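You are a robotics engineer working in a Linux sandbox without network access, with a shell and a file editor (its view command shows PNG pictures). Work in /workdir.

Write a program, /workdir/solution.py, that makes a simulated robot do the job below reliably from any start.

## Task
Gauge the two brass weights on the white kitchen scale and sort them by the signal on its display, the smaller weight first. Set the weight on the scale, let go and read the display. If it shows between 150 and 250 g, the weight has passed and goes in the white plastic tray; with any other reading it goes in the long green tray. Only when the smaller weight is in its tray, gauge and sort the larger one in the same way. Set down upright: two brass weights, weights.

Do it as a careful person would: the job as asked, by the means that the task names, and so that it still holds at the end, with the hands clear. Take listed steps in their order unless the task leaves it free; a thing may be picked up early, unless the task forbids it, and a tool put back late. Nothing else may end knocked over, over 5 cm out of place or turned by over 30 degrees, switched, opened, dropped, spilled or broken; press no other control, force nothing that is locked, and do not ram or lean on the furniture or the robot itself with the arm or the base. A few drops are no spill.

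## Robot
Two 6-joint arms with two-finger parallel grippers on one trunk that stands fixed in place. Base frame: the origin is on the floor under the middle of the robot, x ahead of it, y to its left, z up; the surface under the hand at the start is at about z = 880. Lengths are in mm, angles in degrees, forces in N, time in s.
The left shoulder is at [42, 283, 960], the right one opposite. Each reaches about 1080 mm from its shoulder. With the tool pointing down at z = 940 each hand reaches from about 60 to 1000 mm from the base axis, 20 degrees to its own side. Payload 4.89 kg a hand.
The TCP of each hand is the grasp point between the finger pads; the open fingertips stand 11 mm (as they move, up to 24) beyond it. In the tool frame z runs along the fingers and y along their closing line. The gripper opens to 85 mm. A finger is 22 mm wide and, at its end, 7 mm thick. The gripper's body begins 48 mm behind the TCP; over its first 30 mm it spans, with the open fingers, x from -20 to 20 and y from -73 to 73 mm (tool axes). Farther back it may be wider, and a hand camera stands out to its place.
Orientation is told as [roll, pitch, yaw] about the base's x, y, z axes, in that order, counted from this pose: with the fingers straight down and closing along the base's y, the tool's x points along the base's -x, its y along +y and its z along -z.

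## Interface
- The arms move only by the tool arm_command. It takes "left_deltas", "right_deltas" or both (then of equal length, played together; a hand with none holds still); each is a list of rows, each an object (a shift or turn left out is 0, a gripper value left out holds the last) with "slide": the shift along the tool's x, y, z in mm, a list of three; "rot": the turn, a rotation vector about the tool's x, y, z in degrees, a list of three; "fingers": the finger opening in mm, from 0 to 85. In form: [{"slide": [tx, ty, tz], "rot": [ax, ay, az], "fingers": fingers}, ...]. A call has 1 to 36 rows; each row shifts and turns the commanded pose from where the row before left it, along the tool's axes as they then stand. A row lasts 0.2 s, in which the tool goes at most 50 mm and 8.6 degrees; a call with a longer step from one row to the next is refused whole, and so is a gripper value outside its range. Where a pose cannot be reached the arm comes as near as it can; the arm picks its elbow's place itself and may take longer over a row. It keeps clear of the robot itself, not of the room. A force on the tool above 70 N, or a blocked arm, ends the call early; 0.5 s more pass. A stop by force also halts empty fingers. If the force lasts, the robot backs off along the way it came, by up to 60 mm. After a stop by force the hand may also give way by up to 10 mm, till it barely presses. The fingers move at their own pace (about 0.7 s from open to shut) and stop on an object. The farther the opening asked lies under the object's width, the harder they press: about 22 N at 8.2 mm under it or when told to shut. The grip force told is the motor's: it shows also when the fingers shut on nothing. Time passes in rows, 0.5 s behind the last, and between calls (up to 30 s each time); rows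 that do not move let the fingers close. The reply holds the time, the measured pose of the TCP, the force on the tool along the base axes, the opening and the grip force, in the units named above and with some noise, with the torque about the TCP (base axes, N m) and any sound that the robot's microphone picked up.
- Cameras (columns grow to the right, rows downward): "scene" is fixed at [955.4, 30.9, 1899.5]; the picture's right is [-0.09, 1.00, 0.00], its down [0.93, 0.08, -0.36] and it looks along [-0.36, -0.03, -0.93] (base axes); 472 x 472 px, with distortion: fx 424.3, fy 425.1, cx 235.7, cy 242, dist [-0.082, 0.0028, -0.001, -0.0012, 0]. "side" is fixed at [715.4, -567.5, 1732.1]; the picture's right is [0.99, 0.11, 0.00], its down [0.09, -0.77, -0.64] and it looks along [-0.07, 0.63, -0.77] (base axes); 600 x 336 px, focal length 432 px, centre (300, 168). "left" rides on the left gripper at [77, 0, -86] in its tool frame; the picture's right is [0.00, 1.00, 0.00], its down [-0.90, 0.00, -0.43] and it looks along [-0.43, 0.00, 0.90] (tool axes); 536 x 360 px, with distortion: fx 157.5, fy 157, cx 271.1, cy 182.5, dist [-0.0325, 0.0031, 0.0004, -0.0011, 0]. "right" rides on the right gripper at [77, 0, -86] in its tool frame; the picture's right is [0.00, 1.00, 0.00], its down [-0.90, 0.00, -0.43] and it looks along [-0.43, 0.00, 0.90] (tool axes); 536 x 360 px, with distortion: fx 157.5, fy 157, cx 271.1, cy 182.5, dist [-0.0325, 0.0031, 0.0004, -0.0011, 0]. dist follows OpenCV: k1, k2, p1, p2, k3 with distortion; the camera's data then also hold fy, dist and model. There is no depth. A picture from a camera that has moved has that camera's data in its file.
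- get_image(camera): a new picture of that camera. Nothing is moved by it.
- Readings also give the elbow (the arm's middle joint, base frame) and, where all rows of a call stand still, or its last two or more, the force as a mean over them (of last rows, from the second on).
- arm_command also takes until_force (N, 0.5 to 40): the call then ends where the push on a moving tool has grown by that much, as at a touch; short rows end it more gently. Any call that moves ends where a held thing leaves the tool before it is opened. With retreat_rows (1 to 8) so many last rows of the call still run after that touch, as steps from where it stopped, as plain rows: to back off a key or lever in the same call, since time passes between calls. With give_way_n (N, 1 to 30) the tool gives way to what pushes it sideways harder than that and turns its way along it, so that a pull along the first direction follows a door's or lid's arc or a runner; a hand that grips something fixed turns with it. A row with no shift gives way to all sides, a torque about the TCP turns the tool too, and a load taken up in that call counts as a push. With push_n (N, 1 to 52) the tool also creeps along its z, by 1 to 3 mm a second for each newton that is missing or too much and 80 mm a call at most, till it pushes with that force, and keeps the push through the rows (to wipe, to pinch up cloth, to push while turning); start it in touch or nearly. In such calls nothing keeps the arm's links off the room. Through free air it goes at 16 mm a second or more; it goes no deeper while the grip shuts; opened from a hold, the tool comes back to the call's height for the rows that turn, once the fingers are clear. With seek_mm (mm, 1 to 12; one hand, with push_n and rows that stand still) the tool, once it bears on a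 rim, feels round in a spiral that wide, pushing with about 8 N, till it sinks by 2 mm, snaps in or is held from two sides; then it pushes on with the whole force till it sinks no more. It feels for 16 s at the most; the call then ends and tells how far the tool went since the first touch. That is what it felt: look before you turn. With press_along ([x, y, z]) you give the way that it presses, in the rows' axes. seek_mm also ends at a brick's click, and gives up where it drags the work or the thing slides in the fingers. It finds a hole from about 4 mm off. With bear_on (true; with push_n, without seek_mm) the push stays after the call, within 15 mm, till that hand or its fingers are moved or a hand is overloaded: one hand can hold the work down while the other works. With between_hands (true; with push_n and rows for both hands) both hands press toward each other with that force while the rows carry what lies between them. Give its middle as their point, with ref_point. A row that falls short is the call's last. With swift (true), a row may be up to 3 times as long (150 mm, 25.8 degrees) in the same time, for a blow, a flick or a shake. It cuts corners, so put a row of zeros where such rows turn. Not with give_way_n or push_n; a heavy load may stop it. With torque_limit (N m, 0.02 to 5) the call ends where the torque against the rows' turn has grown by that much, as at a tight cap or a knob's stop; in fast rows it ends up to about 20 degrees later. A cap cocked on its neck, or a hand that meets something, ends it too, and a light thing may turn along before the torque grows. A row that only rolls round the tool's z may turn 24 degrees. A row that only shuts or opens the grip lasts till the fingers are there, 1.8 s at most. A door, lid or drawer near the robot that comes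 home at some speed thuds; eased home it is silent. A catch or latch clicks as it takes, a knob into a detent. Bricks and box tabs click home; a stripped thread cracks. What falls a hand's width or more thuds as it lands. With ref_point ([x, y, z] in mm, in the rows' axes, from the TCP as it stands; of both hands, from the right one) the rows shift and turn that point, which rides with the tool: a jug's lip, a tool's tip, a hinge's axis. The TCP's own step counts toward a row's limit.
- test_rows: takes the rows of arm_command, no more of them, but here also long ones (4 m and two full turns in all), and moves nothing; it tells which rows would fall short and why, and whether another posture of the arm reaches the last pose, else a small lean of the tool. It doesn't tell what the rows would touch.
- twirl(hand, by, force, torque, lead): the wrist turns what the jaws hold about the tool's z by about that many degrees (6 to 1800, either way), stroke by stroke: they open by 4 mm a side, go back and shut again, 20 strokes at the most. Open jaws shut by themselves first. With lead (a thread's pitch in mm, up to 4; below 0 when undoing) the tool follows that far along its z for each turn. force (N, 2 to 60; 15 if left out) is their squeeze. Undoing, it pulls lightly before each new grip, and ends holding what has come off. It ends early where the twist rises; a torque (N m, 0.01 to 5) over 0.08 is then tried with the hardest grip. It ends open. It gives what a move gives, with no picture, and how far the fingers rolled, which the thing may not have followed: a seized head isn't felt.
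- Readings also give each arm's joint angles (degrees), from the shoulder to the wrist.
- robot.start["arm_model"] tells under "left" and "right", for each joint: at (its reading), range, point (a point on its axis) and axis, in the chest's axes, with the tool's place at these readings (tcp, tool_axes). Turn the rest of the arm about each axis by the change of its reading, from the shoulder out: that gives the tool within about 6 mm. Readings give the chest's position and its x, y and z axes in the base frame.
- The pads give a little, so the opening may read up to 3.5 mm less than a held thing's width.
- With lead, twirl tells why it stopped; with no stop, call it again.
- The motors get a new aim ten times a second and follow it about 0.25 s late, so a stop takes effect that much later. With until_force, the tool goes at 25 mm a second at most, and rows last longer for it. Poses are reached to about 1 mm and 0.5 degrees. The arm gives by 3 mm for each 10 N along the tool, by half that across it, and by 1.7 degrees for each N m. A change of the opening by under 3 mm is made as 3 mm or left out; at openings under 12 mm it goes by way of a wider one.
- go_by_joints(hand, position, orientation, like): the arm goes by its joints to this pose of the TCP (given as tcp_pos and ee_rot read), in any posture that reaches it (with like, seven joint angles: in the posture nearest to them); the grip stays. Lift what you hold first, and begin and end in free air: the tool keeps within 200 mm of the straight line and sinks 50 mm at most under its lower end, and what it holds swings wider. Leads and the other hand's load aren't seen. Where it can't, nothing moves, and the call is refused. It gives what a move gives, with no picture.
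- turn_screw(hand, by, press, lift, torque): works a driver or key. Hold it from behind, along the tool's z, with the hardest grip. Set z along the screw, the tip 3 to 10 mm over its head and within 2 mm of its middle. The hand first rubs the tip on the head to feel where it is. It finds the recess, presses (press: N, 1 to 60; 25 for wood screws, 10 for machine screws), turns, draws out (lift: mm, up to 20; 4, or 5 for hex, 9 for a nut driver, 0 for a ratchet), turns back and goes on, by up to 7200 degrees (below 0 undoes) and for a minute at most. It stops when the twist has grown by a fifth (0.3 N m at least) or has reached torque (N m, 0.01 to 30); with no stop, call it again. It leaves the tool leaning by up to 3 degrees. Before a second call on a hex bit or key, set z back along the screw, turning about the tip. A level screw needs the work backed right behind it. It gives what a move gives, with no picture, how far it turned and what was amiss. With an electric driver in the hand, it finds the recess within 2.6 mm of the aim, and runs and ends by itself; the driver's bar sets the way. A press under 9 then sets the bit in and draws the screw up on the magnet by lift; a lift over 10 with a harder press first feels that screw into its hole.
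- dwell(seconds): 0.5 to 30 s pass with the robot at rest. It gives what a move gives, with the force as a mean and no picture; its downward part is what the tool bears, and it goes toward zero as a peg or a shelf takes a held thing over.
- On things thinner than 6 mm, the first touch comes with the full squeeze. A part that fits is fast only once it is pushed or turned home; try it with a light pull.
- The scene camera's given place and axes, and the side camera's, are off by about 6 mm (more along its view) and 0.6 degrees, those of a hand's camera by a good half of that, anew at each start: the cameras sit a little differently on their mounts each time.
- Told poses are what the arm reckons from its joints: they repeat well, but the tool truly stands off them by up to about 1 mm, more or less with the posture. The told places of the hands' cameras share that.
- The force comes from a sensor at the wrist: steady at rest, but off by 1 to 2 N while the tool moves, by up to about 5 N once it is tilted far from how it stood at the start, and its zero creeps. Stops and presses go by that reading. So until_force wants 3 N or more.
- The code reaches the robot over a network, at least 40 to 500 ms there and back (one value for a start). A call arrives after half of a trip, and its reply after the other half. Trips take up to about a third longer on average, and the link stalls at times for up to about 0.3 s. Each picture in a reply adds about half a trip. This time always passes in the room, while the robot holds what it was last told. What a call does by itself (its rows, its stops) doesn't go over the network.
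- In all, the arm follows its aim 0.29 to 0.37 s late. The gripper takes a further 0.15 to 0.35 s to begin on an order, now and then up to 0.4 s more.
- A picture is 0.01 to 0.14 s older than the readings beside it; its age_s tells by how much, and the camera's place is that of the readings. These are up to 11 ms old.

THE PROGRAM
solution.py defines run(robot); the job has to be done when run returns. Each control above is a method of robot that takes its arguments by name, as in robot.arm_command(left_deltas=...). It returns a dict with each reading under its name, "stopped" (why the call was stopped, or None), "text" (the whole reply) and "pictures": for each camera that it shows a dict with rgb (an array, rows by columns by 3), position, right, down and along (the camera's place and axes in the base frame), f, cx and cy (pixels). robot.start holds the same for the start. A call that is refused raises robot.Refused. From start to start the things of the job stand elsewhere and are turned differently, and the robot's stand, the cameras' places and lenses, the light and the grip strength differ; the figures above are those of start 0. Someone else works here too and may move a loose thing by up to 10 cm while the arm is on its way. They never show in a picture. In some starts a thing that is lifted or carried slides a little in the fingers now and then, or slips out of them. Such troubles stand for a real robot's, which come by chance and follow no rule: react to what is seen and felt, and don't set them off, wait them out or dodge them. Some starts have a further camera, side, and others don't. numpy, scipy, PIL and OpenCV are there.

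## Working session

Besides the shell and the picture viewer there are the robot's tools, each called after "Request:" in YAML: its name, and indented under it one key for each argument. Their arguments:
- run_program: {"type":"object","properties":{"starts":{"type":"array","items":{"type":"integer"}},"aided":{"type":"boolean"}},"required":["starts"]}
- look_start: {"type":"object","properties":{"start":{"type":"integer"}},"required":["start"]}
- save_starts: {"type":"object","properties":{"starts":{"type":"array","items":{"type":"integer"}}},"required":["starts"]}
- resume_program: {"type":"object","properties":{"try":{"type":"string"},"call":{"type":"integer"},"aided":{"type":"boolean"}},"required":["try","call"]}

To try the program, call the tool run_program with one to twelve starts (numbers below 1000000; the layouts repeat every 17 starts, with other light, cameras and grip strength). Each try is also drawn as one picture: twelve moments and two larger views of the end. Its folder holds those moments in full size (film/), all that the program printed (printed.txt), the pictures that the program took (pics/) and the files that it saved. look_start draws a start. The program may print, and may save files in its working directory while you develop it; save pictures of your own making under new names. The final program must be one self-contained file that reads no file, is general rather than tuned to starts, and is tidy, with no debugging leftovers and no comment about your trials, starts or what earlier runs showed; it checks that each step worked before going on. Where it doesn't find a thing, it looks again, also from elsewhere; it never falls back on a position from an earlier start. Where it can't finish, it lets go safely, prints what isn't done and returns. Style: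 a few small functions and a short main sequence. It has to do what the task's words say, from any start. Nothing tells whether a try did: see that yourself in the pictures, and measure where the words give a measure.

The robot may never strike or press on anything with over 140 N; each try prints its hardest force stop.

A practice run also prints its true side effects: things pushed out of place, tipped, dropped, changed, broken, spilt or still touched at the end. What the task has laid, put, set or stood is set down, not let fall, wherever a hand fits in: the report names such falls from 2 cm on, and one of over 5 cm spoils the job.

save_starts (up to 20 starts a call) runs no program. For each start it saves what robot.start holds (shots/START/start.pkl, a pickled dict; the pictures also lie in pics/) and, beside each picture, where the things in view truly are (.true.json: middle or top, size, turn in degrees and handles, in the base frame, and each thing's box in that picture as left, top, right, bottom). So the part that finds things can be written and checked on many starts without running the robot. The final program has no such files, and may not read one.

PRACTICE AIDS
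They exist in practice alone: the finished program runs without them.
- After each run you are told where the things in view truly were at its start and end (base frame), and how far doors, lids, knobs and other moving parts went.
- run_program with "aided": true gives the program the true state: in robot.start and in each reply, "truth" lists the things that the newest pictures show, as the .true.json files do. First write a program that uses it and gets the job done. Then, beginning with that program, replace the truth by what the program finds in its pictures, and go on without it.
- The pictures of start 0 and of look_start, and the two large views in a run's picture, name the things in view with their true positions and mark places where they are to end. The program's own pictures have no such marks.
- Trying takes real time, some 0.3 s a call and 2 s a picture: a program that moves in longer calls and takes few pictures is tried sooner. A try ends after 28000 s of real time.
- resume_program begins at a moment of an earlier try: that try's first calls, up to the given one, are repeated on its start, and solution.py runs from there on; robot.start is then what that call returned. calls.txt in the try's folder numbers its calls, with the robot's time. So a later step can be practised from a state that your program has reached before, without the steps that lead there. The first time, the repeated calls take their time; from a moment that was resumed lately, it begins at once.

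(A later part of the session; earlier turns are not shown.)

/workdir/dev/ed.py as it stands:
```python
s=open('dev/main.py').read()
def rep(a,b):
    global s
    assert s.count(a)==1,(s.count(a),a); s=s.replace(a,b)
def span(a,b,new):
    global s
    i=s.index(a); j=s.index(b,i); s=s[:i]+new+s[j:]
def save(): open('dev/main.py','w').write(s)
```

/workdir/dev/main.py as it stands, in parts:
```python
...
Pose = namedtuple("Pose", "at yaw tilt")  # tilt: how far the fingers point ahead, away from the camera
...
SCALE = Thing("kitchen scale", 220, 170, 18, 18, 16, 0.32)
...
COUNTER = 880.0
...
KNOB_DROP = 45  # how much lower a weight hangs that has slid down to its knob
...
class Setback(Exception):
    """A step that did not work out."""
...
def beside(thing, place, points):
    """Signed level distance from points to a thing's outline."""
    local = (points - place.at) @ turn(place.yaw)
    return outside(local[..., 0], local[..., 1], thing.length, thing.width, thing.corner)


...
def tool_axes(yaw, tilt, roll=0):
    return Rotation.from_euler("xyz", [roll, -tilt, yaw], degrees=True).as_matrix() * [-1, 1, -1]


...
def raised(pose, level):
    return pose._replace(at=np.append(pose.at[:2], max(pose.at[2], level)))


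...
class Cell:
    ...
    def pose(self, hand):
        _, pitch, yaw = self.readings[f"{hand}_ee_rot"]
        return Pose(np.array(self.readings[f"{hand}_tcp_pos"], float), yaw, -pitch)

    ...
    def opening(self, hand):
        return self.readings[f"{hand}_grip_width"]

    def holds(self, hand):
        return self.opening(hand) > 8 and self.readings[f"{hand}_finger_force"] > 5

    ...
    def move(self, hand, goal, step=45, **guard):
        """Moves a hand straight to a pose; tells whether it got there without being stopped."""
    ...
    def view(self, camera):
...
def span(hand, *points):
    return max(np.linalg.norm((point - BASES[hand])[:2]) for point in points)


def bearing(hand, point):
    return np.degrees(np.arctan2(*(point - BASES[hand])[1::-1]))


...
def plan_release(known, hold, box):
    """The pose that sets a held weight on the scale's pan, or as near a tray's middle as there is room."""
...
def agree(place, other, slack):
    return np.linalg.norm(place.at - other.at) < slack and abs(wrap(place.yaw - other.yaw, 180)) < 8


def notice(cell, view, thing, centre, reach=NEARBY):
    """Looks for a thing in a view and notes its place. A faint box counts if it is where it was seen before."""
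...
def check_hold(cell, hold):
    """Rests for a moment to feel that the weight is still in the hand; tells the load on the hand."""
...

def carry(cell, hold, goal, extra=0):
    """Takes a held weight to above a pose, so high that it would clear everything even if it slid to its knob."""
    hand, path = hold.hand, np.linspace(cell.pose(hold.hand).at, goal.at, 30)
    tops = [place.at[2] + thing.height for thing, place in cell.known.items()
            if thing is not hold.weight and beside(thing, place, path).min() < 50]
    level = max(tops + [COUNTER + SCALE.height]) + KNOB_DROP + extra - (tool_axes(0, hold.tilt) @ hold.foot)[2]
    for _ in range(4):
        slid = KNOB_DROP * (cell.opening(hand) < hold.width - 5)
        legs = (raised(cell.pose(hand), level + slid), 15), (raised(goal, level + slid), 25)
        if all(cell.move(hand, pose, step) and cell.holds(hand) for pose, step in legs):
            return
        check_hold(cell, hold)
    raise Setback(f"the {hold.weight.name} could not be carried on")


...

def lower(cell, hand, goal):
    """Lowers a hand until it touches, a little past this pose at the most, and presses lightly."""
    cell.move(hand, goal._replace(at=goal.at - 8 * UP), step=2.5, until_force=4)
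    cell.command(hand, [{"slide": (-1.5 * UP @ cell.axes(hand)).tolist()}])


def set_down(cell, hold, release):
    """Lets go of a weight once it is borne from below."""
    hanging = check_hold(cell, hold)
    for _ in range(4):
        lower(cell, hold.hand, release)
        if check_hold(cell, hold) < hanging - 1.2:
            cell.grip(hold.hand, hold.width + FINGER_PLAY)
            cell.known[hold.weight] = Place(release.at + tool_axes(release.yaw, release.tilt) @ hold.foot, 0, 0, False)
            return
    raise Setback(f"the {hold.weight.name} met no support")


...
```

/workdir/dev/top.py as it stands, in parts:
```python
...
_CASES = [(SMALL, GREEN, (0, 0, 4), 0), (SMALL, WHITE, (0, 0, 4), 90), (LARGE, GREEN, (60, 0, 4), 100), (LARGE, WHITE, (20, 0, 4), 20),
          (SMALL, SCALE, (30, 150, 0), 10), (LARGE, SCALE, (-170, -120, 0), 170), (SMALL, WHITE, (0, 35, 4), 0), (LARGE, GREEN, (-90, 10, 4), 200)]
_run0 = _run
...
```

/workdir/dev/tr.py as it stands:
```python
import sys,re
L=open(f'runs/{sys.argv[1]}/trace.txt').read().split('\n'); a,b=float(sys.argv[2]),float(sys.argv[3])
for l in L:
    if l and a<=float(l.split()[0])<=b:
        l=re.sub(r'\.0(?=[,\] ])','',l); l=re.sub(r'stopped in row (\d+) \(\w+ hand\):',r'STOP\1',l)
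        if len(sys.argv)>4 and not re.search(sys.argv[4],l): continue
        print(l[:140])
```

Request:
run_program:
  starts: [0,4,5,6,7,11]
  aided: true

```text
start 0: the program ran to its end; ended at 361 s after 191 calls; force stops 0; side effects: none; picture: runs/016_start0/film.png
truly, at the start (base frame, mm): two hundred gram weight middle [576.0, 70.0, 903.0], turned 168.0 degrees; kitchen scale pan top [688.0, -66.0, 898.0], turned -90.0 degrees; tablet tub top [737.0, 233.0, 884.0], turned -9.0 degrees; five hundred gram weight middle [545.0, -237.0, 911.0], turned 84.0 degrees; sponge dish top [925.0, -26.0, 884.0], turned -90.0 degrees; kitchen scale tare button middle [584.0, -121.0, 899.0], slid to -0.0 (shut 0.0, open 2.0); kitchen scale middle [670.0, -66.0, 889.0], turned -90.0 degrees; tablet tub middle [737.0, 233.0, 900.0], turned -9.0 degrees
truly, at the end (base frame, mm): two hundred gram weight middle [733.0, 232.0, 907.0], turned -171.0 degrees; kitchen scale pan top [688.0, -66.0, 898.0], turned -90.0 degrees; tablet tub top [737.0, 233.0, 884.0], turned -9.0 degrees; five hundred gram weight middle [930.0, -29.0, 915.0], turned 93.0 degrees; sponge dish top [925.0, -26.0, 884.0], turned -90.0 degrees; dishwasher power button middle [426.0, 276.0, 795.0], slid to -0.0 (shut 0.0, open 3.0); kitchen scale tare button middle [584.0, -121.0, 899.0], slid to -0.0 (shut 0.0, open 2.0)
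truly, parts that move: kitchen scale tare button slides from 0 (shut) to 2 (open) mm: -0 at the start, -0 to -0 on the way, -0 at the end; soap dispenser pump slides from 0 (shut) to 13 (open) mm: -0 at the start, -0 to -0 on the way, -0 at the end; dishwasher start button slides from 0 (shut) to 3 (open) mm: -0 at the start, -0 to -0 on the way, -0 at the end; dishwasher power button slides from 0 (shut) to 3 (open) mm: -0 at the start, -0 to -0 on the way, -0 at the end
Setback: the smaller weight is no longer where it was.
The smaller weight read 200 g and stands in the white tray.
The larger weight read 500 g and stands in the green tray.

start 4: the program ran to its end; ended at 635 s after 374 calls; force stops 0; side effects: weight tipped; picture: runs/016_start4/film.png
truly, at the start (base frame, mm): two hundred gram weight middle [539.0, -53.0, 903.0], turned -74.0 degrees; kitchen scale pan top [638.0, -223.0, 898.0], turned -90.0 degrees; tablet tub top [569.0, 140.0, 884.0], turned 76.0 degrees; five hundred gram weight middle [520.0, -423.0, 911.0], turned -90.0 degrees; sponge dish top [875.0, -183.0, 884.0], turned -90.0 degrees; kitchen scale tare button middle [534.0, -278.0, 899.0], slid to -0.0 (shut 0.0, open 2.0); kitchen scale middle [620.0, -223.0, 889.0], turned -90.0 degrees; tablet tub middle [569.0, 140.0, 900.0], turned 76.0 degrees; sponge dish middle [875.0, -183.0, 887.0], turned -90.0 degrees
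truly, at the end (base frame, mm): two hundred gram weight middle [642.0, -226.0, 913.0], turned -85.0 degrees; kitchen scale pan top [638.0, -223.0, 898.0], turned -90.0 degrees; tablet tub top [569.0, 140.0, 884.0], turned 76.0 degrees; five hundred gram weight middle [520.0, -423.0, 911.0], turned -90.0 degrees; sponge dish top [875.0, -183.0, 884.0], turned -90.0 degrees; kitchen scale tare button middle [534.0, -278.0, 899.0], slid to -0.0 (shut 0.0, open 2.0); dishwasher power button middle [376.0, 276.0, 795.0], slid to -0.0 (shut 0.0, open 3.0); kitchen scale middle [620.0, -223.0, 889.0], turned -90.0 degrees; tablet tub middle [569.0, 140.0, 900.0], turned 76.0 degrees
truly, parts that move: kitchen scale tare button slides from 0 (shut) to 2 (open) mm: -0 at the start, -0 to -0 on the way, -0 at the end; soap dispenser pump slides from 0 (shut) to 13 (open) mm: -0 at the start, -0 to -0 on the way, -0 at the end; dishwasher power button slides from 0 (shut) to 3 (open) mm: -0 at the start, -0 to -0 on the way, -0 at the end
Setback: the kitchen scale is no longer where it was.
Setback: the kitchen scale is no longer where it was.
Setback: the kitchen scale is no longer where it was.
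Setback: the kitchen scale is no longer where it was.
Setback: the kitchen scale is no longer where it was.
Setback: the kitchen scale is no longer where it was.
Setback: the kitchen scale is no longer where it was.
Setback: the kitchen scale is no longer where it was.
Setback: the kitchen scale is no longer where it was.
Setback: the kitchen scale is no longer where it was.
Setback: the kitchen scale is no longer where it was.
Not done: sorting the smaller weight and sorting the larger weight; the smaller weight could not be stood in place on the kitchen scale.

start 5: the program ran to its end; ended at 132 s after 61 calls; force stops 0; side effects: weight tipped; weight on the floor; weight was dropped, not set down; picture: runs/016_start5/film.png
truly, at the start (base frame, mm): two hundred gram weight middle [470.0, 198.0, 903.0], turned 116.0 degrees; kitchen scale pan top [623.0, -30.0, 898.0], turned -90.0 degrees; tablet tub top [653.0, 241.0, 884.0], turned -82.0 degrees; five hundred gram weight middle [480.0, -309.0, 911.0], turned 103.0 degrees; sponge dish top [908.0, -190.0, 884.0], turned 158.0 degrees; tablet tub middle [653.0, 241.0, 900.0], turned -82.0 degrees; kitchen scale tare button middle [519.0, -85.0, 899.0], slid to -0.0 (shut 0.0, open 2.0); kitchen scale middle [605.0, -30.0, 889.0], turned -90.0 degrees; tasting spoon middle [920.0, 273.0, 1027.0], turned 160.0 degrees; pastry spatula middle [945.0, 223.0, 1022.0], turned -110.0 degrees
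truly, at the end (base frame, mm): two hundred gram weight middle [470.0, 198.0, 903.0], turned 116.0 degrees; kitchen scale pan top [623.0, -30.0, 898.0], turned -90.0 degrees; tablet tub top [653.0, 241.0, 884.0], turned -82.0 degrees; five hundred gram weight middle [475.0, -447.0, 21.0], turned -179.0 degrees; sponge dish top [908.0, -190.0, 884.0], turned 158.0 degrees; dishwasher power button middle [426.0, 276.0, 795.0], slid to -0.0 (shut 0.0, open 3.0); tablet tub middle [653.0, 241.0, 900.0], turned -82.0 degrees; kitchen scale tare button middle [519.0, -85.0, 899.0], slid to -0.0 (shut 0.0, open 2.0)
truly, parts that move: kitchen scale tare button slides from 0 (shut) to 2 (open) mm: -0 at the start, -0 to -0 on the way, -0 at the end; soap dispenser pump slides from 0 (shut) to 13 (open) mm: -0 at the start, -0 to -0 on the way, -0 at the end; dishwasher power button slides from 0 (shut) to 3 (open) mm: -0 at the start, -0 to -0 on the way, -0 at the end
Not done: sorting the smaller weight and sorting the larger weight; the larger weight was not found.

start 6: the program crashed; ended at 44 s after 21 calls; force stops 0; side effects: weight tipped; picture: runs/016_start6/film.png
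truly, at the start (base frame, mm): two hundred gram weight middle [568.0, 107.0, 903.0], turned -173.0 degrees; kitchen scale pan top [688.0, -145.0, 898.0], turned -90.0 degrees; tablet tub top [586.0, 256.0, 884.0], turned -72.0 degrees; five hundred gram weight middle [567.0, -275.0, 911.0], turned 125.0 degrees; sponge dish top [927.0, -115.0, 884.0], turned 83.0 degrees; kitchen scale tare button middle [584.0, -200.0, 899.0], slid to -0.0 (shut 0.0, open 2.0); kitchen scale middle [670.0, -145.0, 889.0], turned -90.0 degrees; tablet tub middle [586.0, 256.0, 900.0], turned -72.0 degrees; dishwasher power button middle [426.0, 276.0, 795.0], slid to -0.0 (shut 0.0, open 3.0)
truly, at the end (base frame, mm): two hundred gram weight middle [691.0, -146.0, 913.0], turned 180.0 degrees; kitchen scale pan top [688.0, -145.0, 898.0], turned -90.0 degrees; tablet tub top [586.0, 256.0, 884.0], turned -72.0 degrees; five hundred gram weight middle [567.0, -275.0, 911.0], turned 125.0 degrees; sponge dish top [927.0, -115.0, 884.0], turned 83.0 degrees; kitchen scale middle [670.0, -145.0, 889.0], turned -90.0 degrees; kitchen scale tare button middle [584.0, -200.0, 899.0], slid to -0.0 (shut 0.0, open 2.0); sponge dish middle [927.0, -115.0, 887.0], turned 83.0 degrees; tablet tub middle [586.0, 256.0, 900.0], turned -72.0 degrees; pastry spatula middle [1010.0, 108.0, 1022.0], turned -110.0 degrees; washing-up liquid middle [1065.0, -50.0, 965.0], turned -100.0 degrees; soap dispenser pump middle [1080.0, -110.0, 1018.0], slid to -0.0 (shut 0.0, open 13.0); tasting spoon middle [985.0, 158.0, 1027.0], turned 160.0 degrees; soap dispenser middle [1080.0, -120.0, 938.0], turned -90.0 degrees; utensil crock middle [1020.0, 145.0, 962.0], turned -105.0 degrees
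truly, parts that move: kitchen scale tare button slides from 0 (shut) to 2 (open) mm: -0 at the start, -0 to -0 on the way, -0 at the end; dishwasher power button slides from 0 (shut) to 3 (open) mm: -0 at the start, -0 to -0 on the way, -0 at the end; soap dispenser pump slides from 0 (shut) to 13 (open) mm: -0 at the start, -0 to -0 on the way, -0 at the end
Traceback (most recent call last):
  File "solution.py", line 770, in run
    try: _run(_spy)
         ~~~~^^^^^^
  File "solution.py", line 796, in _run
    _lay(robot, *_CASES[_case(robot)])
    ~~~~^^^^^^^^^^^^^^^^^^^^^^^^^^^^^^
  File "solution.py", line 787, in _lay
    travel(cell, h2, hd.grasp, hd.width + 24); cell.grip(h2, 0); cell.move(h2, raised(hd.grasp, 1010), 15)
    ~~~~~~^^^^^^^^^^^^^^^^^^^^^^^^^^^^^^^^^^^
  File "solution.py", line 384, in travel
    fly(cell, hand, goal, opening)
    ~~~^^^^^^^^^^^^^^^^^^^^^^^^^^^
  File "solution.py", line 373, in fly
    raise Setback(f"the {hand} hand did not get to its place")
<run_path>.Setback: the left hand did not get to its place

start 7: the program ran to its end; ended at 295 s after 151 calls; force stops 0; side effects: none; picture: runs/016_start7/film.png
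truly, at the start (base frame, mm): two hundred gram weight middle [607.0, -57.0, 903.0], turned -177.0 degrees; kitchen scale pan top [688.0, -175.0, 898.0], turned -90.0 degrees; tablet tub top [705.0, 276.0, 884.0], turned -180.0 degrees; five hundred gram weight middle [568.0, -305.0, 911.0], turned 53.0 degrees; sponge dish top [936.0, -191.0, 884.0], turned 94.0 degrees; kitchen scale tare button middle [584.0, -230.0, 899.0], slid to -0.0 (shut 0.0, open 2.0); kitchen scale middle [670.0, -175.0, 889.0], turned -90.0 degrees; tablet tub middle [705.0, 276.0, 900.0], turned -180.0 degrees
truly, at the end (base frame, mm): two hundred gram weight middle [703.0, 273.0, 907.0], turned 142.0 degrees; kitchen scale pan top [688.0, -175.0, 898.0], turned -90.0 degrees; tablet tub top [705.0, 276.0, 884.0], turned -180.0 degrees; five hundred gram weight middle [938.0, -190.0, 915.0], turned 51.0 degrees; sponge dish top [936.0, -191.0, 884.0], turned 94.0 degrees; kitchen scale tare button middle [584.0, -230.0, 899.0], slid to -0.0 (shut 0.0, open 2.0); dishwasher power button middle [426.0, 276.0, 795.0], slid to -0.0 (shut 0.0, open 3.0); tablet tub middle [705.0, 276.0, 900.0], turned -180.0 degrees
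truly, parts that move: kitchen scale tare button slides from 0 (shut) to 2 (open) mm: -0 at the start, -0 to -0 on the way, -0 at the end; soap dispenser pump slides from 0 (shut) to 13 (open) mm: -0 at the start, -0 to -0 on the way, -0 at the end; dishwasher power button slides from 0 (shut) to 3 (open) mm: -0 at the start, -0 to -0 on the way, -0 at the end
The smaller weight read 200 g and stands in the white tray.
The larger weight read 500 g and stands in the green tray.

start 11: the program ran to its end; ended at 1137 s after 476 calls; force stops 0; side effects: weight tipped; picture: runs/016_start11/film.png
truly, at the start (base frame, mm): two hundred gram weight middle [572.0, 102.0, 903.0], turned 78.0 degrees; kitchen scale pan top [697.0, -30.0, 898.0], turned -90.0 degrees; tablet tub top [717.0, 191.0, 884.0], turned 170.0 degrees; five hundred gram weight middle [596.0, -260.0, 911.0], turned 122.0 degrees; sponge dish top [934.0, 10.0, 884.0], turned -90.0 degrees; kitchen scale tare button middle [593.0, -85.0, 899.0], slid to -0.0 (shut 0.0, open 2.0); kitchen scale middle [679.0, -30.0, 889.0], turned -90.0 degrees; tablet tub middle [717.0, 191.0, 900.0], turned 170.0 degrees; dishwasher power button middle [476.0, 276.0, 795.0], slid to -0.0 (shut 0.0, open 3.0)
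truly, at the end (base frame, mm): two hundred gram weight middle [672.0, 194.0, 907.0], turned 74.0 degrees; kitchen scale pan top [697.0, -30.0, 898.0], turned -90.0 degrees; tablet tub top [717.0, 191.0, 884.0], turned 170.0 degrees; five hundred gram weight middle [733.0, 181.0, 905.0], turned 105.0 degrees; sponge dish top [934.0, 10.0, 884.0], turned -90.0 degrees; dishwasher power button middle [476.0, 276.0, 795.0], slid to -0.0 (shut 0.0, open 3.0)
truly, parts that move: kitchen scale tare button slides from 0 (shut) to 2 (open) mm: -0 at the start, -0 to -0 on the way, -0 at the end; dishwasher power button slides from 0 (shut) to 3 (open) mm: -0 at the start, -0 to -0 on the way, -0 at the end; soap dispenser pump slides from 0 (shut) to 13 (open) mm: -0 at the start, -0 to -0 on the way, -0 at the end; dishwasher door turns from 0 (shut) to 89 (open) degrees: -0 at the start, -0 to -0 on the way, -0 at the end
The smaller weight read 200 g and stands in the white tray.
Setback: the kitchen scale is no longer where it was.
Setback: the kitchen scale is no longer where it was.
Setback: the kitchen scale is no longer where it was.
Setback: the kitchen scale is no longer where it was.
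Setback: the kitchen scale is no longer where it was.
Setback: the kitchen scale is no longer where it was.
Setback: the kitchen scale is no longer where it was.
Setback: the kitchen scale is no longer where it was.
Setback: the kitchen scale is no longer where it was.
Setback: the kitchen scale is no longer where it was.
Setback: the kitchen scale is no longer where it was.
Setback: the kitchen scale is no longer where it was.
Not done: sorting the larger weight; the larger weight could not be stood in place on the kitchen scale.
```

```bash
cd /workdir; python3 dev/tr.py 016_start4 50 185 'LAID|see box kitchen|pic .* bring|smaller|STOP|dwell' | head -60; echo; python3 dev/tr.py 016_start11 170 270 'LAID|see box kitchen|pic .* bring|larger|STOP|dwell' | head -40; python3 dev/tr.py 016_start5 20 70 'LAID|STOP|arm' | tail -12
```

```text
55 LAID smaller weight [650, -73, 880] 10 swing 180
55   see box kitchen scale [610, -220, 880] 0 0.45  err [-10, 3, 0] 0.0
55   see weight smaller weight [640, -69, 880] 5 0.68 LYING err [-7, 3, 4] True
55   see weight smaller weight [640, -69, 880] 5 0.68 LYING err [-7, 3, 4] True
64   see box kitchen scale [620, -222, 880] 0 0.33  err [0, 0, 0] 0.0
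82   see box kitchen scale [752, -362, 880] -137.5 0.23  err [132, -140, 0] -137.5
82   see weight smaller weight [646, -72, 880] 5 0.81 LYING err [-1, 0, 4] True
90   see drift smaller weight [648, -70, 880] 5 0.78 LYING err [1, 2, 4] True
94   see drift smaller weight [648, -69, 880] 5 0.80 LYING err [1, 3, 4] True
104 pic 8 right bring
104   see box kitchen scale [622, -225, 880] 0 0.36  err [2, -2, 0] 0.0
106 dwell [(-0.2, 85.1), (-2.1, 45.5)]
111 arm right 22 [638.1, -230.9, 928.6] [0.2, -30.3, 90.1] F [0.2, 0.5, 1.1] w 45.5 27.1 STOP21 the force on the tool changed by as much as 
114 dwell [(-0.2, 85.1), (3.7, 45.5)]
122   see box kitchen scale [620, -222, 880] 0 0.36  err [0, 0, 0] 0.0
122   see weight smaller weight [638, -216, 898] -175 0.82 LYING err [0, -0, 1] True
125   see box kitchen scale [620, -225, 880] 0 0.38  err [0, -2, 0] 0.0
125   see weight smaller weight [638, -218, 898] -175 0.82 LYING err [0, -2, 1] True
130   see drift smaller weight [638, -216, 898] -175 0.86 LYING err [0, -0, 1] True
133   see drift smaller weight [633, -216, 898] -175 0.80 LYING err [-5, -0, 1] True
140 pic 13 right bring
140   see box kitchen scale [728, -215, 880] -157.5 0.12  err [108, 8, 0] -157.5
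142 pic 14 right bring
142   see box kitchen scale [715, -178, 880] -167.5 0.11  err [95, 46, 0] -167.5
142 pic 15 right bring
142   see box kitchen scale [715, -178, 880] -167.5 0.11  err [95, 46, 0] -167.5
146 pic 16 right bring
146   see box kitchen scale [620, -222, 880] 0 0.09  err [0, 0, 0] 0.0
146 pic 17 right bring
146   see box kitchen scale [622, -302, 880] -67.5 0.07  err [2, -80, 0] -67.5
154 dwell [(-0.5, 85.1), (-1.7, 30.4)]
159 arm right 21 [634.2, -217.2, 928] [0, -30.4, 4.9] F [0.6, -0.4, -0.3] w 30.4 27.4 STOP21 the force on the tool changed by as much as was
161 dwell [(-0.8, 85.1), (2.9, 30.4)]
168   see box kitchen scale [620, -222, 880] 0 0.31  err [0, 0, 0] 0.0
170   see box kitchen scale [622, -222, 880] 0 0.32  err [2, 0, 0] 0.0
170   see weight smaller weight [639, -222, 898] -175 0.84 LYING err [0, 0, 5] True
175   see drift smaller weight [638, -223, 898] -175 0.86 LYING err [-1, -1, 5] True
178   see drift smaller weight [632, -223, 898] -175 0.81 LYING err [-7, -1, 5] True

184 pic 15 left bring
187 dwell [(-2.1, 30.5), (-0.3, 84.8)]
198 arm left 10 [670.6, 194.4, 913.9] [0, -0.2, -15.2] F [-0.5, 0.2, -1.3] w 30.5 26.6 STOP8 the force on the tool changed by as much as was
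201 dwell [(2.8, 30.5), (-0.4, 84.8)]
207   see weight larger weight [733, 186, 884] 15 0.78 LYING err [-2, -2, 4] True
212   see box kitchen scale [670, -35, 880] 0 0.56  err [-9, -5, 0] 0.0
212   see weight larger weight [730, 184, 884] 15 0.79 LYING err [-5, -4, 4] True
212   see weight larger weight [730, 184, 884] 15 0.79 LYING err [-5, -4, 4] True
223   see weight larger weight [734, 188, 884] 15 0.79 LYING err [-1, 0, 4] True
226   see weight larger weight [733, 186, 884] 15 0.82 LYING err [-2, -2, 4] True
233   see drift larger weight [736, 187, 884] 15 0.80 LYING err [1, -1, 4] True
239   see drift larger weight [734, 187, 884] 15 0.74 LYING err [-1, -1, 4] True
250 pic 22 left bring
250   see box kitchen scale [785, -125, 880] -157.5 0.18  err [106, -95, 0] -157.5
250 pic 23 left bring
250   see box kitchen scale [785, -125, 880] -157.5 0.18  err [106, -95, 0] -157.5
250 pic 24 left bring
250   see box kitchen scale [785, -125, 880] -157.5 0.18  err [106, -95, 0] -157.5
256 pic 25 left bring
256   see box kitchen scale [678, -30, 880] 0 0.10  err [-2, 0, 0] 0.0
256 pic 26 left bring
256   see box kitchen scale [678, -30, 880] 0 0.10  err [-2, 0, 0] 0.0
266 dwell [(-4.5, 41.2), (0.1, 84.8)]
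37 arm right 6 [619.2, -33.7, 1009.8] [0, -29.9, 44.9] F [2, -0.2, -5] w 61.6 26.9 
40 arm right 9 [434.7, -155.5, 1010.2] [-0.2, -29.8, 80.3] F [0.3, 1.7, -4.6] w 61.6 26.5 
42 arm right 6 [434.5, -154.9, 925] [0.3, -30.1, 80.1] F [0, 0.5, -3.3] w 61.6 26.1 
44 arm right 10 [434.1, -155.4, 909.9] [-0.2, -30.2, 79.9] F [0, -0.3, -2.3] w 61.6 27 STOP9 the force on the tool changed by as much as was
45 arm right 1 [434.1, -155.4, 909.9] [-0.3, -30.3, 80] F [-0.5, 0.1, 0.4] w 61.6 26.3 
47 arm right 1 [434.1, -155.4, 910] [-0.2, -30.2, 79.9] F [0, 0.2, 0.4] w 71 0.1 
49 arm right 3 [433.8, -155.4, 1008.7] [-0.2, -30.2, 79.9] F [0.4, 0.9, 0.2] w 71 0.1 
50 arm right 1 [434, -155.4, 1008.7] [-0.2, -30.2, 79.9] F [0.3, 0.7, 0.1] w 85 0 
53 arm right 13 [380.9, -399.6, 1149.9] [0, 0, 0.2] F [-0.1, 0, -0.6] w 85 0 
53 LAID larger weight [435, -150, 880] 170 swing 90
65 arm right 11 [554.9, 22.6, 1049.5] [0.1, -11.9, 36] F [0.5, 0.1, -0.7] w 85 0 
69 arm right 11 [378.6, -398.5, 1150.9] [0.1, 0, 0] F [-0.2, -0.7, 0] w 85 0 
```

```bash
cd /workdir && cat > dev/e4.py <<'EOF'
import sys; sys.path.insert(0,'dev')
from ed import *
span('def carry(','def lower(','''def sag(cell, hold):
    """How much lower a weight may hang because the fingers now hold it by its knob."""
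    return KNOB_DROP * (cell.opening(hold.hand) < hold.width - 5)


def carry(cell, hold, goal, extra=0):
    """Takes a held weight to above a pose, so high that it would clear everything even if it slid to its knob."""
    hand, path = hold.hand, np.linspace(cell.pose(hold.hand).at, goal.at, 30)
    tops = [place.at[2] + thing.height for thing, place in cell.known.items()
            if thing is not hold.weight and beside(thing, place, path).min() < 50]
    level = max(tops + [COUNTER + SCALE.height]) + KNOB_DROP + extra - (tool_axes(0, hold.tilt) @ hold.foot)[2]
    for _ in range(4):
        up, across = (raised(pose, level + sag(cell, hold)) for pose in (cell.pose(hand), goal))
        if all(cell.move(hand, pose, step) and cell.holds(hand) for pose, step in ((up, 15), (across, 25))):
            return
        check_hold(cell, hold)
    raise Setback(f"the {hold.weight.name} could not be carried on")


def bring(cell, hold, box):
    """Carries a weight over a box, following it if it was moved; returns the pose for letting go."""
    for extra in (0, 30, 70, 70):
        before, release = cell.known[box], plan_release(cell.known, hold, box)
        carry(cell, hold, Pose(release.at, bearing(hold.hand, release.at), hold.grasp.tilt), extra)
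        if notice(cell, cell.view(hold.hand), box, before.at) and agree(cell.known[box], before, 15):
            break
    carry(cell, hold, release)
    return release


''')
rep('''        lower(cell, hold.hand, release)
        if check_hold(cell, hold) < hanging - 1.2:
''','''        lower(cell, hold.hand, release)
        if check_hold(cell, hold) < hanging - 1.2:
            if cell.pose(hold.hand).at[2] > release.at[2] + 0.6 * hold.weight.height + sag(cell, hold):
                raise Setback(f"the {hold.weight.name} met something on its way down")
''')
save()
EOF
python3 dev/e4.py; sed -i 's/(LARGE, SCALE, (-170, -120, 0), 170)/(LARGE, SCALE, (-20, 140, 0), 100)/' dev/top.py; cat dev/main.py dev/wrap.py dev/top.py > solution.py && python3 -c "import solution" && echo ok
```

```text
ok
```

Request:
run_program:
  starts: [4,11,13,14,10]
  aided: true

```text
start 4: the program ran to its end; ended at 460 s after 276 calls; force stops 0; side effects: none; picture: runs/017_start4/film.png
truly, at the start (base frame, mm): two hundred gram weight middle [539.0, -53.0, 903.0], turned -74.0 degrees; kitchen scale pan top [638.0, -223.0, 898.0], turned -90.0 degrees; tablet tub top [569.0, 140.0, 884.0], turned 76.0 degrees; five hundred gram weight middle [520.0, -423.0, 911.0], turned -90.0 degrees; sponge dish top [875.0, -183.0, 884.0], turned -90.0 degrees; kitchen scale tare button middle [534.0, -278.0, 899.0], slid to -0.0 (shut 0.0, open 2.0); kitchen scale middle [620.0, -223.0, 889.0], turned -90.0 degrees; tablet tub middle [569.0, 140.0, 900.0], turned 76.0 degrees; sponge dish middle [875.0, -183.0, 887.0], turned -90.0 degrees
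truly, at the end (base frame, mm): two hundred gram weight middle [565.0, 137.0, 907.0], turned -43.0 degrees; kitchen scale pan top [638.0, -223.0, 898.0], turned -90.0 degrees; tablet tub top [569.0, 140.0, 884.0], turned 76.0 degrees; five hundred gram weight middle [868.0, -187.0, 915.0], turned -83.0 degrees; sponge dish top [875.0, -183.0, 884.0], turned -90.0 degrees; kitchen scale tare button middle [534.0, -278.0, 899.0], slid to -0.0 (shut 0.0, open 2.0); dishwasher power button middle [376.0, 276.0, 795.0], slid to -0.0 (shut 0.0, open 3.0); kitchen scale middle [620.0, -223.0, 889.0], turned -90.0 degrees; tablet tub middle [569.0, 140.0, 900.0], turned 76.0 degrees
truly, parts that move: kitchen scale tare button slides from 0 (shut) to 2 (open) mm: -0 at the start, -0 to -0 on the way, -0 at the end; soap dispenser pump slides from 0 (shut) to 13 (open) mm: -0 at the start, -0 to -0 on the way, -0 at the end; dishwasher start button slides from 0 (shut) to 3 (open) mm: -0 at the start, -0 to -0 on the way, -0 at the end; dishwasher power button slides from 0 (shut) to 3 (open) mm: -0 at the start, -0 to -0 on the way, -0 at the end
The smaller weight read 200 g and stands in the white tray.
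Setback: the larger weight is no longer where it was.
Setback: the larger weight is no longer where it was.
Setback: the larger weight is no longer where it was.
The larger weight read 500 g and stands in the green tray.

start 11: the program ran to its end; ended at 404 s after 188 calls; force stops 0; side effects: none; picture: runs/017_start11/film.png
truly, at the start (base frame, mm): two hundred gram weight middle [572.0, 102.0, 903.0], turned 78.0 degrees; kitchen scale pan top [697.0, -30.0, 898.0], turned -90.0 degrees; tablet tub top [717.0, 191.0, 884.0], turned 170.0 degrees; five hundred gram weight middle [596.0, -260.0, 911.0], turned 122.0 degrees; sponge dish top [934.0, 10.0, 884.0], turned -90.0 degrees; kitchen scale tare button middle [593.0, -85.0, 899.0], slid to -0.0 (shut 0.0, open 2.0); kitchen scale middle [679.0, -30.0, 889.0], turned -90.0 degrees; tablet tub middle [717.0, 191.0, 900.0], turned 170.0 degrees; dishwasher power button middle [476.0, 276.0, 795.0], slid to -0.0 (shut 0.0, open 3.0)
truly, at the end (base frame, mm): two hundred gram weight middle [671.0, 191.0, 907.0], turned 72.0 degrees; kitchen scale pan top [697.0, -30.0, 898.0], turned -90.0 degrees; tablet tub top [717.0, 191.0, 884.0], turned 170.0 degrees; five hundred gram weight middle [930.0, 7.0, 915.0], turned 135.0 degrees; sponge dish top [934.0, 10.0, 884.0], turned -90.0 degrees; dishwasher power button middle [476.0, 276.0, 795.0], slid to -0.0 (shut 0.0, open 3.0)
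truly, parts that move: kitchen scale tare button slides from 0 (shut) to 2 (open) mm: -0 at the start, -0 to -0 on the way, -0 at the end; dishwasher power button slides from 0 (shut) to 3 (open) mm: -0 at the start, -0 to -0 on the way, -0 at the end; soap dispenser pump slides from 0 (shut) to 13 (open) mm: -0 at the start, -0 to -0 on the way, -0 at the end; dishwasher door turns from 0 (shut) to 89 (open) degrees: -0 at the start, -0 to -0 on the way, -0 at the end
The smaller weight read 200 g and stands in the white tray.
The larger weight read 500 g and stands in the green tray.

start 13: the program ran to its end; ended at 798 s after 393 calls; force stops 1, the hardest at 72 N; side effects: weight tipped; picture: runs/017_start13/film.png
truly, at the start (base frame, mm): two hundred gram weight middle [621.0, 249.0, 903.0], turned 84.0 degrees; kitchen scale pan top [715.0, -30.0, 898.0], turned -90.0 degrees; tablet tub top [743.0, 192.0, 884.0], turned 92.0 degrees; five hundred gram weight middle [647.0, -205.0, 911.0], turned 52.0 degrees; sponge dish top [952.0, 10.0, 884.0], turned -90.0 degrees; kitchen scale tare button middle [611.0, -85.0, 899.0], slid to -0.0 (shut 0.0, open 2.0); tablet tub middle [743.0, 192.0, 900.0], turned 92.0 degrees; kitchen scale middle [697.0, -30.0, 889.0], turned -90.0 degrees
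truly, at the end (base frame, mm): two hundred gram weight middle [626.0, 248.0, 903.0], turned 82.0 degrees; kitchen scale pan top [715.0, -30.0, 898.0], turned -90.0 degrees; tablet tub top [746.0, 191.0, 884.0], turned 93.0 degrees; five hundred gram weight middle [727.0, -20.0, 919.0], turned 41.0 degrees; sponge dish top [952.0, 10.0, 884.0], turned -90.0 degrees; dishwasher power button middle [476.0, 276.0, 795.0], slid to -0.0 (shut 0.0, open 3.0)
truly, parts that move: kitchen scale tare button slides from 0 (shut) to 2 (open) mm: -0 at the start, -0 to -0 on the way, -0 at the end; soap dispenser pump slides from 0 (shut) to 13 (open) mm: -0 at the start, -0 to -0 on the way, -0 at the end; dishwasher power button slides from 0 (shut) to 3 (open) mm: -0 at the start, -0 to -0 on the way, -0 at the end; dishwasher start button slides from 0 (shut) to 3 (open) mm: -0 at the start, -0 to -0 on the way, -0 at the end
Setback: the smaller weight met something on its way down.
Setback: the smaller weight slipped out of the fingers.
Setback: the smaller weight met something on its way down.
Setback: the smaller weight met something on its way down.
Setback: the smaller weight met something on its way down.
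Setback: the smaller weight met something on its way down.
Setback: the smaller weight met something on its way down.
Setback: the smaller weight met something on its way down.
Setback: the smaller weight slipped out of the fingers.
Setback: the smaller weight met something on its way down.
Setback: the smaller weight met something on its way down.
Setback: the smaller weight met something on its way down.
Not done: sorting the smaller weight and sorting the larger weight; the smaller weight could not be stood in place on the kitchen scale.

start 14: the program crashed; ended at 40 s after 21 calls; force stops 0; side effects: weight tipped; picture: runs/017_start14/film.png
truly, at the start (base frame, mm): two hundred gram weight middle [539.0, 95.0, 903.0], turned -58.0 degrees; kitchen scale pan top [688.0, -166.0, 898.0], turned -90.0 degrees; tablet tub top [790.0, 275.0, 884.0], turned 115.0 degrees; five hundred gram weight middle [570.0, -366.0, 911.0], turned -90.0 degrees; sponge dish top [895.0, -129.0, 884.0], turned -80.0 degrees; kitchen scale tare button middle [584.0, -221.0, 899.0], slid to -0.0 (shut 0.0, open 2.0); kitchen scale middle [670.0, -166.0, 889.0], turned -90.0 degrees
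truly, at the end (base frame, mm): two hundred gram weight middle [688.0, -167.0, 913.0], turned 0.0 degrees; kitchen scale pan top [688.0, -166.0, 898.0], turned -90.0 degrees; tablet tub top [790.0, 275.0, 884.0], turned 115.0 degrees; five hundred gram weight middle [570.0, -366.0, 911.0], turned -90.0 degrees; sponge dish top [895.0, -129.0, 884.0], turned -80.0 degrees; kitchen scale middle [670.0, -166.0, 889.0], turned -90.0 degrees; kitchen scale tare button middle [584.0, -221.0, 899.0], slid to -0.0 (shut 0.0, open 2.0); sponge dish middle [895.0, -129.0, 887.0], turned -80.0 degrees; pastry spatula middle [1010.0, 87.0, 1022.0], turned -110.0 degrees; tasting spoon middle [985.0, 137.0, 1027.0], turned 160.0 degrees; washing-up liquid middle [1065.0, -71.0, 965.0], turned -100.0 degrees; soap dispenser pump middle [1080.0, -131.0, 1018.0], slid to -0.0 (shut 0.0, open 13.0); soap dispenser middle [1080.0, -141.0, 938.0], turned -90.0 degrees; tablet tub middle [790.0, 275.0, 900.0], turned 115.0 degrees; utensil crock middle [1020.0, 124.0, 962.0], turned -105.0 degrees
truly, parts that move: kitchen scale tare button slides from 0 (shut) to 2 (open) mm: -0 at the start, -0 to -0 on the way, -0 at the end; dishwasher power button slides from 0 (shut) to 3 (open) mm: -0 at the start, -0 to -0 on the way, -0 at the end; soap dispenser pump slides from 0 (shut) to 13 (open) mm: -0 at the start, -0 to -0 on the way, -0 at the end
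Traceback (most recent call last):
  File "solution.py", line 777, in run
    try: _run(_spy)
         ~~~~^^^^^^
  File "solution.py", line 803, in _run
    _lay(robot, *_CASES[_case(robot)])
    ~~~~^^^^^^^^^^^^^^^^^^^^^^^^^^^^^^
  File "solution.py", line 794, in _lay
    travel(cell, h2, hd.grasp, hd.width + 24); cell.grip(h2, 0); cell.move(h2, raised(hd.grasp, 1010), 15)
    ~~~~~~^^^^^^^^^^^^^^^^^^^^^^^^^^^^^^^^^^^
  File "solution.py", line 384, in travel
    fly(cell, hand, goal, opening)
    ~~~^^^^^^^^^^^^^^^^^^^^^^^^^^^
  File "solution.py", line 373, in fly
    raise Setback(f"the {hand} hand did not get to its place")
<run_path>.Setback: the left hand did not get to its place

start 10: the program ran to its end; ended at 289 s after 170 calls; force stops 0; side effects: none; picture: runs/017_start10/film.png
truly, at the start (base frame, mm): two hundred gram weight middle [514.0, -65.0, 903.0], turned 79.0 degrees; kitchen scale pan top [638.0, -225.0, 898.0], turned -90.0 degrees; tablet tub top [590.0, 170.0, 884.0], turned -124.0 degrees; five hundred gram weight middle [488.0, -364.0, 911.0], turned 83.0 degrees; sponge dish top [849.0, -184.0, 884.0], turned 81.0 degrees; tablet tub middle [590.0, 170.0, 900.0], turned -124.0 degrees; kitchen scale tare button middle [534.0, -280.0, 899.0], slid to -0.0 (shut 0.0, open 2.0); kitchen scale middle [620.0, -225.0, 889.0], turned -90.0 degrees
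truly, at the end (base frame, mm): two hundred gram weight middle [586.0, 166.0, 907.0], turned 69.0 degrees; kitchen scale pan top [638.0, -225.0, 898.0], turned -90.0 degrees; tablet tub top [590.0, 170.0, 884.0], turned -124.0 degrees; five hundred gram weight middle [847.0, -182.0, 915.0], turned 86.0 degrees; sponge dish top [849.0, -185.0, 884.0], turned 81.0 degrees; kitchen scale tare button middle [534.0, -280.0, 899.0], slid to -0.0 (shut 0.0, open 2.0); kitchen scale middle [620.0, -225.0, 889.0], turned -90.0 degrees; dishwasher power button middle [376.0, 226.0, 795.0], slid to -0.0 (shut 0.0, open 3.0); tablet tub middle [590.0, 170.0, 900.0], turned -124.0 degrees
truly, parts that move: kitchen scale tare button slides from 0 (shut) to 2 (open) mm: -0 at the start, -0 to -0 on the way, -0 at the end; soap dispenser pump slides from 0 (shut) to 13 (open) mm: -0 at the start, -0 to -0 on the way, -0 at the end; dishwasher start button slides from 0 (shut) to 3 (open) mm: -0 at the start, -0 to -0 on the way, -0 at the end; dishwasher power button slides from 0 (shut) to 3 (open) mm: -0 at the start, -0 to -0 on the way, -0 at the end
Setback: the smaller weight is no longer where it was.
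Setback: the smaller weight slipped out of the fingers.
The smaller weight read 200 g and stands in the white tray.
The larger weight read 500 g and stands in the green tray.
```

```bash
cd /workdir; python3 dev/tr.py 017_start13 0 150 'LAID|weight|STOP|dwell' | head -50; echo; grep -n "70 N\|above" runs/017_start13/trace.txt | cut -c1-250; echo; python3 dev/tr.py 017_start4 215 400 'larger|STOP|pic' | head -50;  python3 dev/tr.py 017_start10 0 60 'LAID|weight|STOP|dwell'
```

```text
21 arm right 10 [715.6, -29.7, 928] [-0.2, -30.4, -44.9] F [-0.4, 0.6, -4.8] w 41 25.8 STOP9 the force on the tool changed by as much as was
36 arm left 6 [711.7, -33, 994.5] [0.1, -29.8, 44.9] F [-0.7, 0.6, -0.2] w 36.1 1.5 STOP5 the held thing left the tool; the commanded pose i
41 arm left 2 [672.4, 108.7, 943.8] [-0.4, -31.5, 10.4] F [-1.6, 0.3, 2.8] w 0 19.4 STOP2 the force on the tool passed its limit at 72 N (th
42 arm left 17 [672.8, 108.7, 943.8] [-0.3, -31.5, 10.4] F [-1, 0.7, 1.6] w 0 19.8 STOP2 the force on the tool changed by as much as was ask
52 LAID larger weight [677, 110, 880] 100 swing 90
52   see weight smaller weight [629, 265, 880] 0 0.89  err [8, 16, 0] False
52   see weight larger weight [733, -5, 898] 135 0.80 LYING err [8, 17, 8] True
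52   see weight smaller weight [629, 265, 880] 0 0.89  err [8, 16, 0] False
52   see weight larger weight [733, -5, 898] 135 0.80 LYING err [8, 17, 8] True
78   see weight smaller weight [621, 247, 880] 0 0.90  err [0, -2, 0] False
82   see drift smaller weight [620, 249, 880] 0 0.92  err [-1, 0, 0] False
85   see drift smaller weight [621, 250, 880] 0 0.90  err [0, 1, 0] False
98 dwell [(-1.6, 30.4), (-0.2, 85.1)]
104 arm left 36 [715.8, -29.5, 974.4] [0.1, -0.1, -120.2] F [0.2, 0.7, -1] w 30.4 26.8 STOP26 the force on the tool changed by as much as wa
106 dwell [(1.6, 30.4), (-0.3, 85.1)]
113 dwell [(-1.2, 30.4), (0.1, 85.1)]
124 arm left 17 [620.6, 248.6, 914.6] [-0.3, 0, -17.3] F [0.6, 0.6, -1.6] w 30.4 25.7 STOP14 the force on the tool changed by as much as was
127 dwell [(3.1, 30.4), (-0.3, 85.1)]
144   see weight smaller weight [622, 248, 880] 0 0.91  err [1, 0, 0] False
148   see drift smaller weight [620, 249, 880] 0 0.91  err [-1, 1, 0] False


225 pic 27 left find
230 pic 28 right find
230   see weight larger weight [518, -421, 880] 0 0.78  err [-2, 2, 0] False
235 pic 29 right drift
235   see drift larger weight [519, -421, 880] 0 0.79  err [-1, 2, 0] False
238 pic 30 right drift
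238   see drift larger weight [519, -422, 880] 0 0.76  err [-1, 1, 0] False
245 pic 31 right bring
254 arm right 22 [637.7, -222.7, 927.3] [0, 0.2, 14.8] F [-0.4, 0.5, -4.4] w 41.6 27.8 STOP22 the force on the tool changed by as much as wa
262 pic 32 right find
262   see weight larger weight [639, -222, 898] 0 0.88  err [0, 2, 0] False
266 pic 33 right gauge
266   see weight larger weight [639, -222, 898] 0 0.89  err [0, 0, 0] False
270 pic 34 right gauge
270   see weight larger weight [639, -222, 898] 0 0.90  err [0, 0, 0] False
274 pic 35 right find
274   see weight larger weight [640, -222, 898] 0 0.88  err [1, 0, 0] False
279 pic 36 right drift
279   see drift larger weight [639, -224, 898] 0 0.94  err [0, -0, 0] False
283 pic 37 right drift
283   see drift larger weight [639, -222, 898] 0 0.96  err [0, 0, 0] False
290 pic 38 right bring
299 arm right 28 [871.2, -187.6, 913.6] [-0.2, -0.6, 15.2] F [-0.4, 0.3, -1.9] w 41.6 28 STOP28 the force on the tool changed by as much as 
307 pic 39 right find
307   see weight larger weight [862, -184, 884] 155 0.76 LYING err [-9, 4, 0] False
310 pic 40 right find
310   see weight larger weight [862, -194, 884] -155 0.81 LYING err [-9, -6, 0] False
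315 pic 41 right drift
315   see drift larger weight [848, -198, 884] -155 0.68 LYING err [-23, -10, 0] False
320 pic 42 right drift
320   see drift larger weight [859, -194, 884] -155 0.72 LYING err [-12, -6, 0] False
324 pic 43 right find
324   see weight larger weight [873, -188, 884] 0 0.78  err [2, -0, 0] False
329 pic 44 right drift
329   see drift larger weight [872, -188, 884] 0 0.82  err [1, -0, 0] False
333 pic 45 right drift
333   see drift larger weight [872, -188, 884] 0 0.82  err [1, 0, 0] False
338 pic 46 right bring
346 arm right 27 [866.6, -187.9, 913.4] [0, -1.1, 14.9] F [-0.1, -0.1, -3.8] w 41.1 28 STOP27 the force on the tool changed by as much as wa
355 pic 47 right find
355   see weight larger weight [858, -182, 884] 155 0.76 LYING err [-8, 6, 0] False
358 pic 48 right find
358   see weight larger weight [856, -194, 884] -155 0.80 LYING err [-10, -6, 0] False
363 pic 49 right drift
363   see drift larger weight [870, -188, 884] -155 0.73 LYING err [4, 0, 0] False
367 pic 50 right drift
367   see drift larger weight [862, -190, 884] -155 0.74 LYING err [-4, -2, 0] False
372 pic 51 right find
372   see weight larger weight [868, -188, 884] 0 0.76  err [2, 0, 0] False
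376 pic 52 right drift
14 arm right 7 [490.3, -369.3, 976] [0.1, 54.8, -60] F [2.3, -0.4, -2.8] w 0 22.6 STOP5 the held thing left the tool; the commanded pose is 
22 arm right 10 [637.3, -224.9, 924.2] [0, -30, -44.8] F [-1.1, 0.2, 2] w 0 22.3 STOP10 the force on the tool changed by as much as was aske
43 arm right 10 [853.7, -125.4, 910.1] [0, -30.1, 10.1] F [-0.6, 0.1, 1.6] w 0 22.3 STOP10 the force on the tool changed by as much as was a
53 LAID larger weight [858, -125, 884] 100 swing 90
53   see weight smaller weight [513, -69, 880] 0 0.78  err [-1, -4, 0] False
53   see weight larger weight [487, -369, 880] 0 0.86  err [-2, -3, 0] False
53   see weight smaller weight [513, -69, 880] 0 0.78  err [-1, -4, 0] False
53   see weight larger weight [487, -369, 880] 0 0.86  err [-2, -3, 0] False
```

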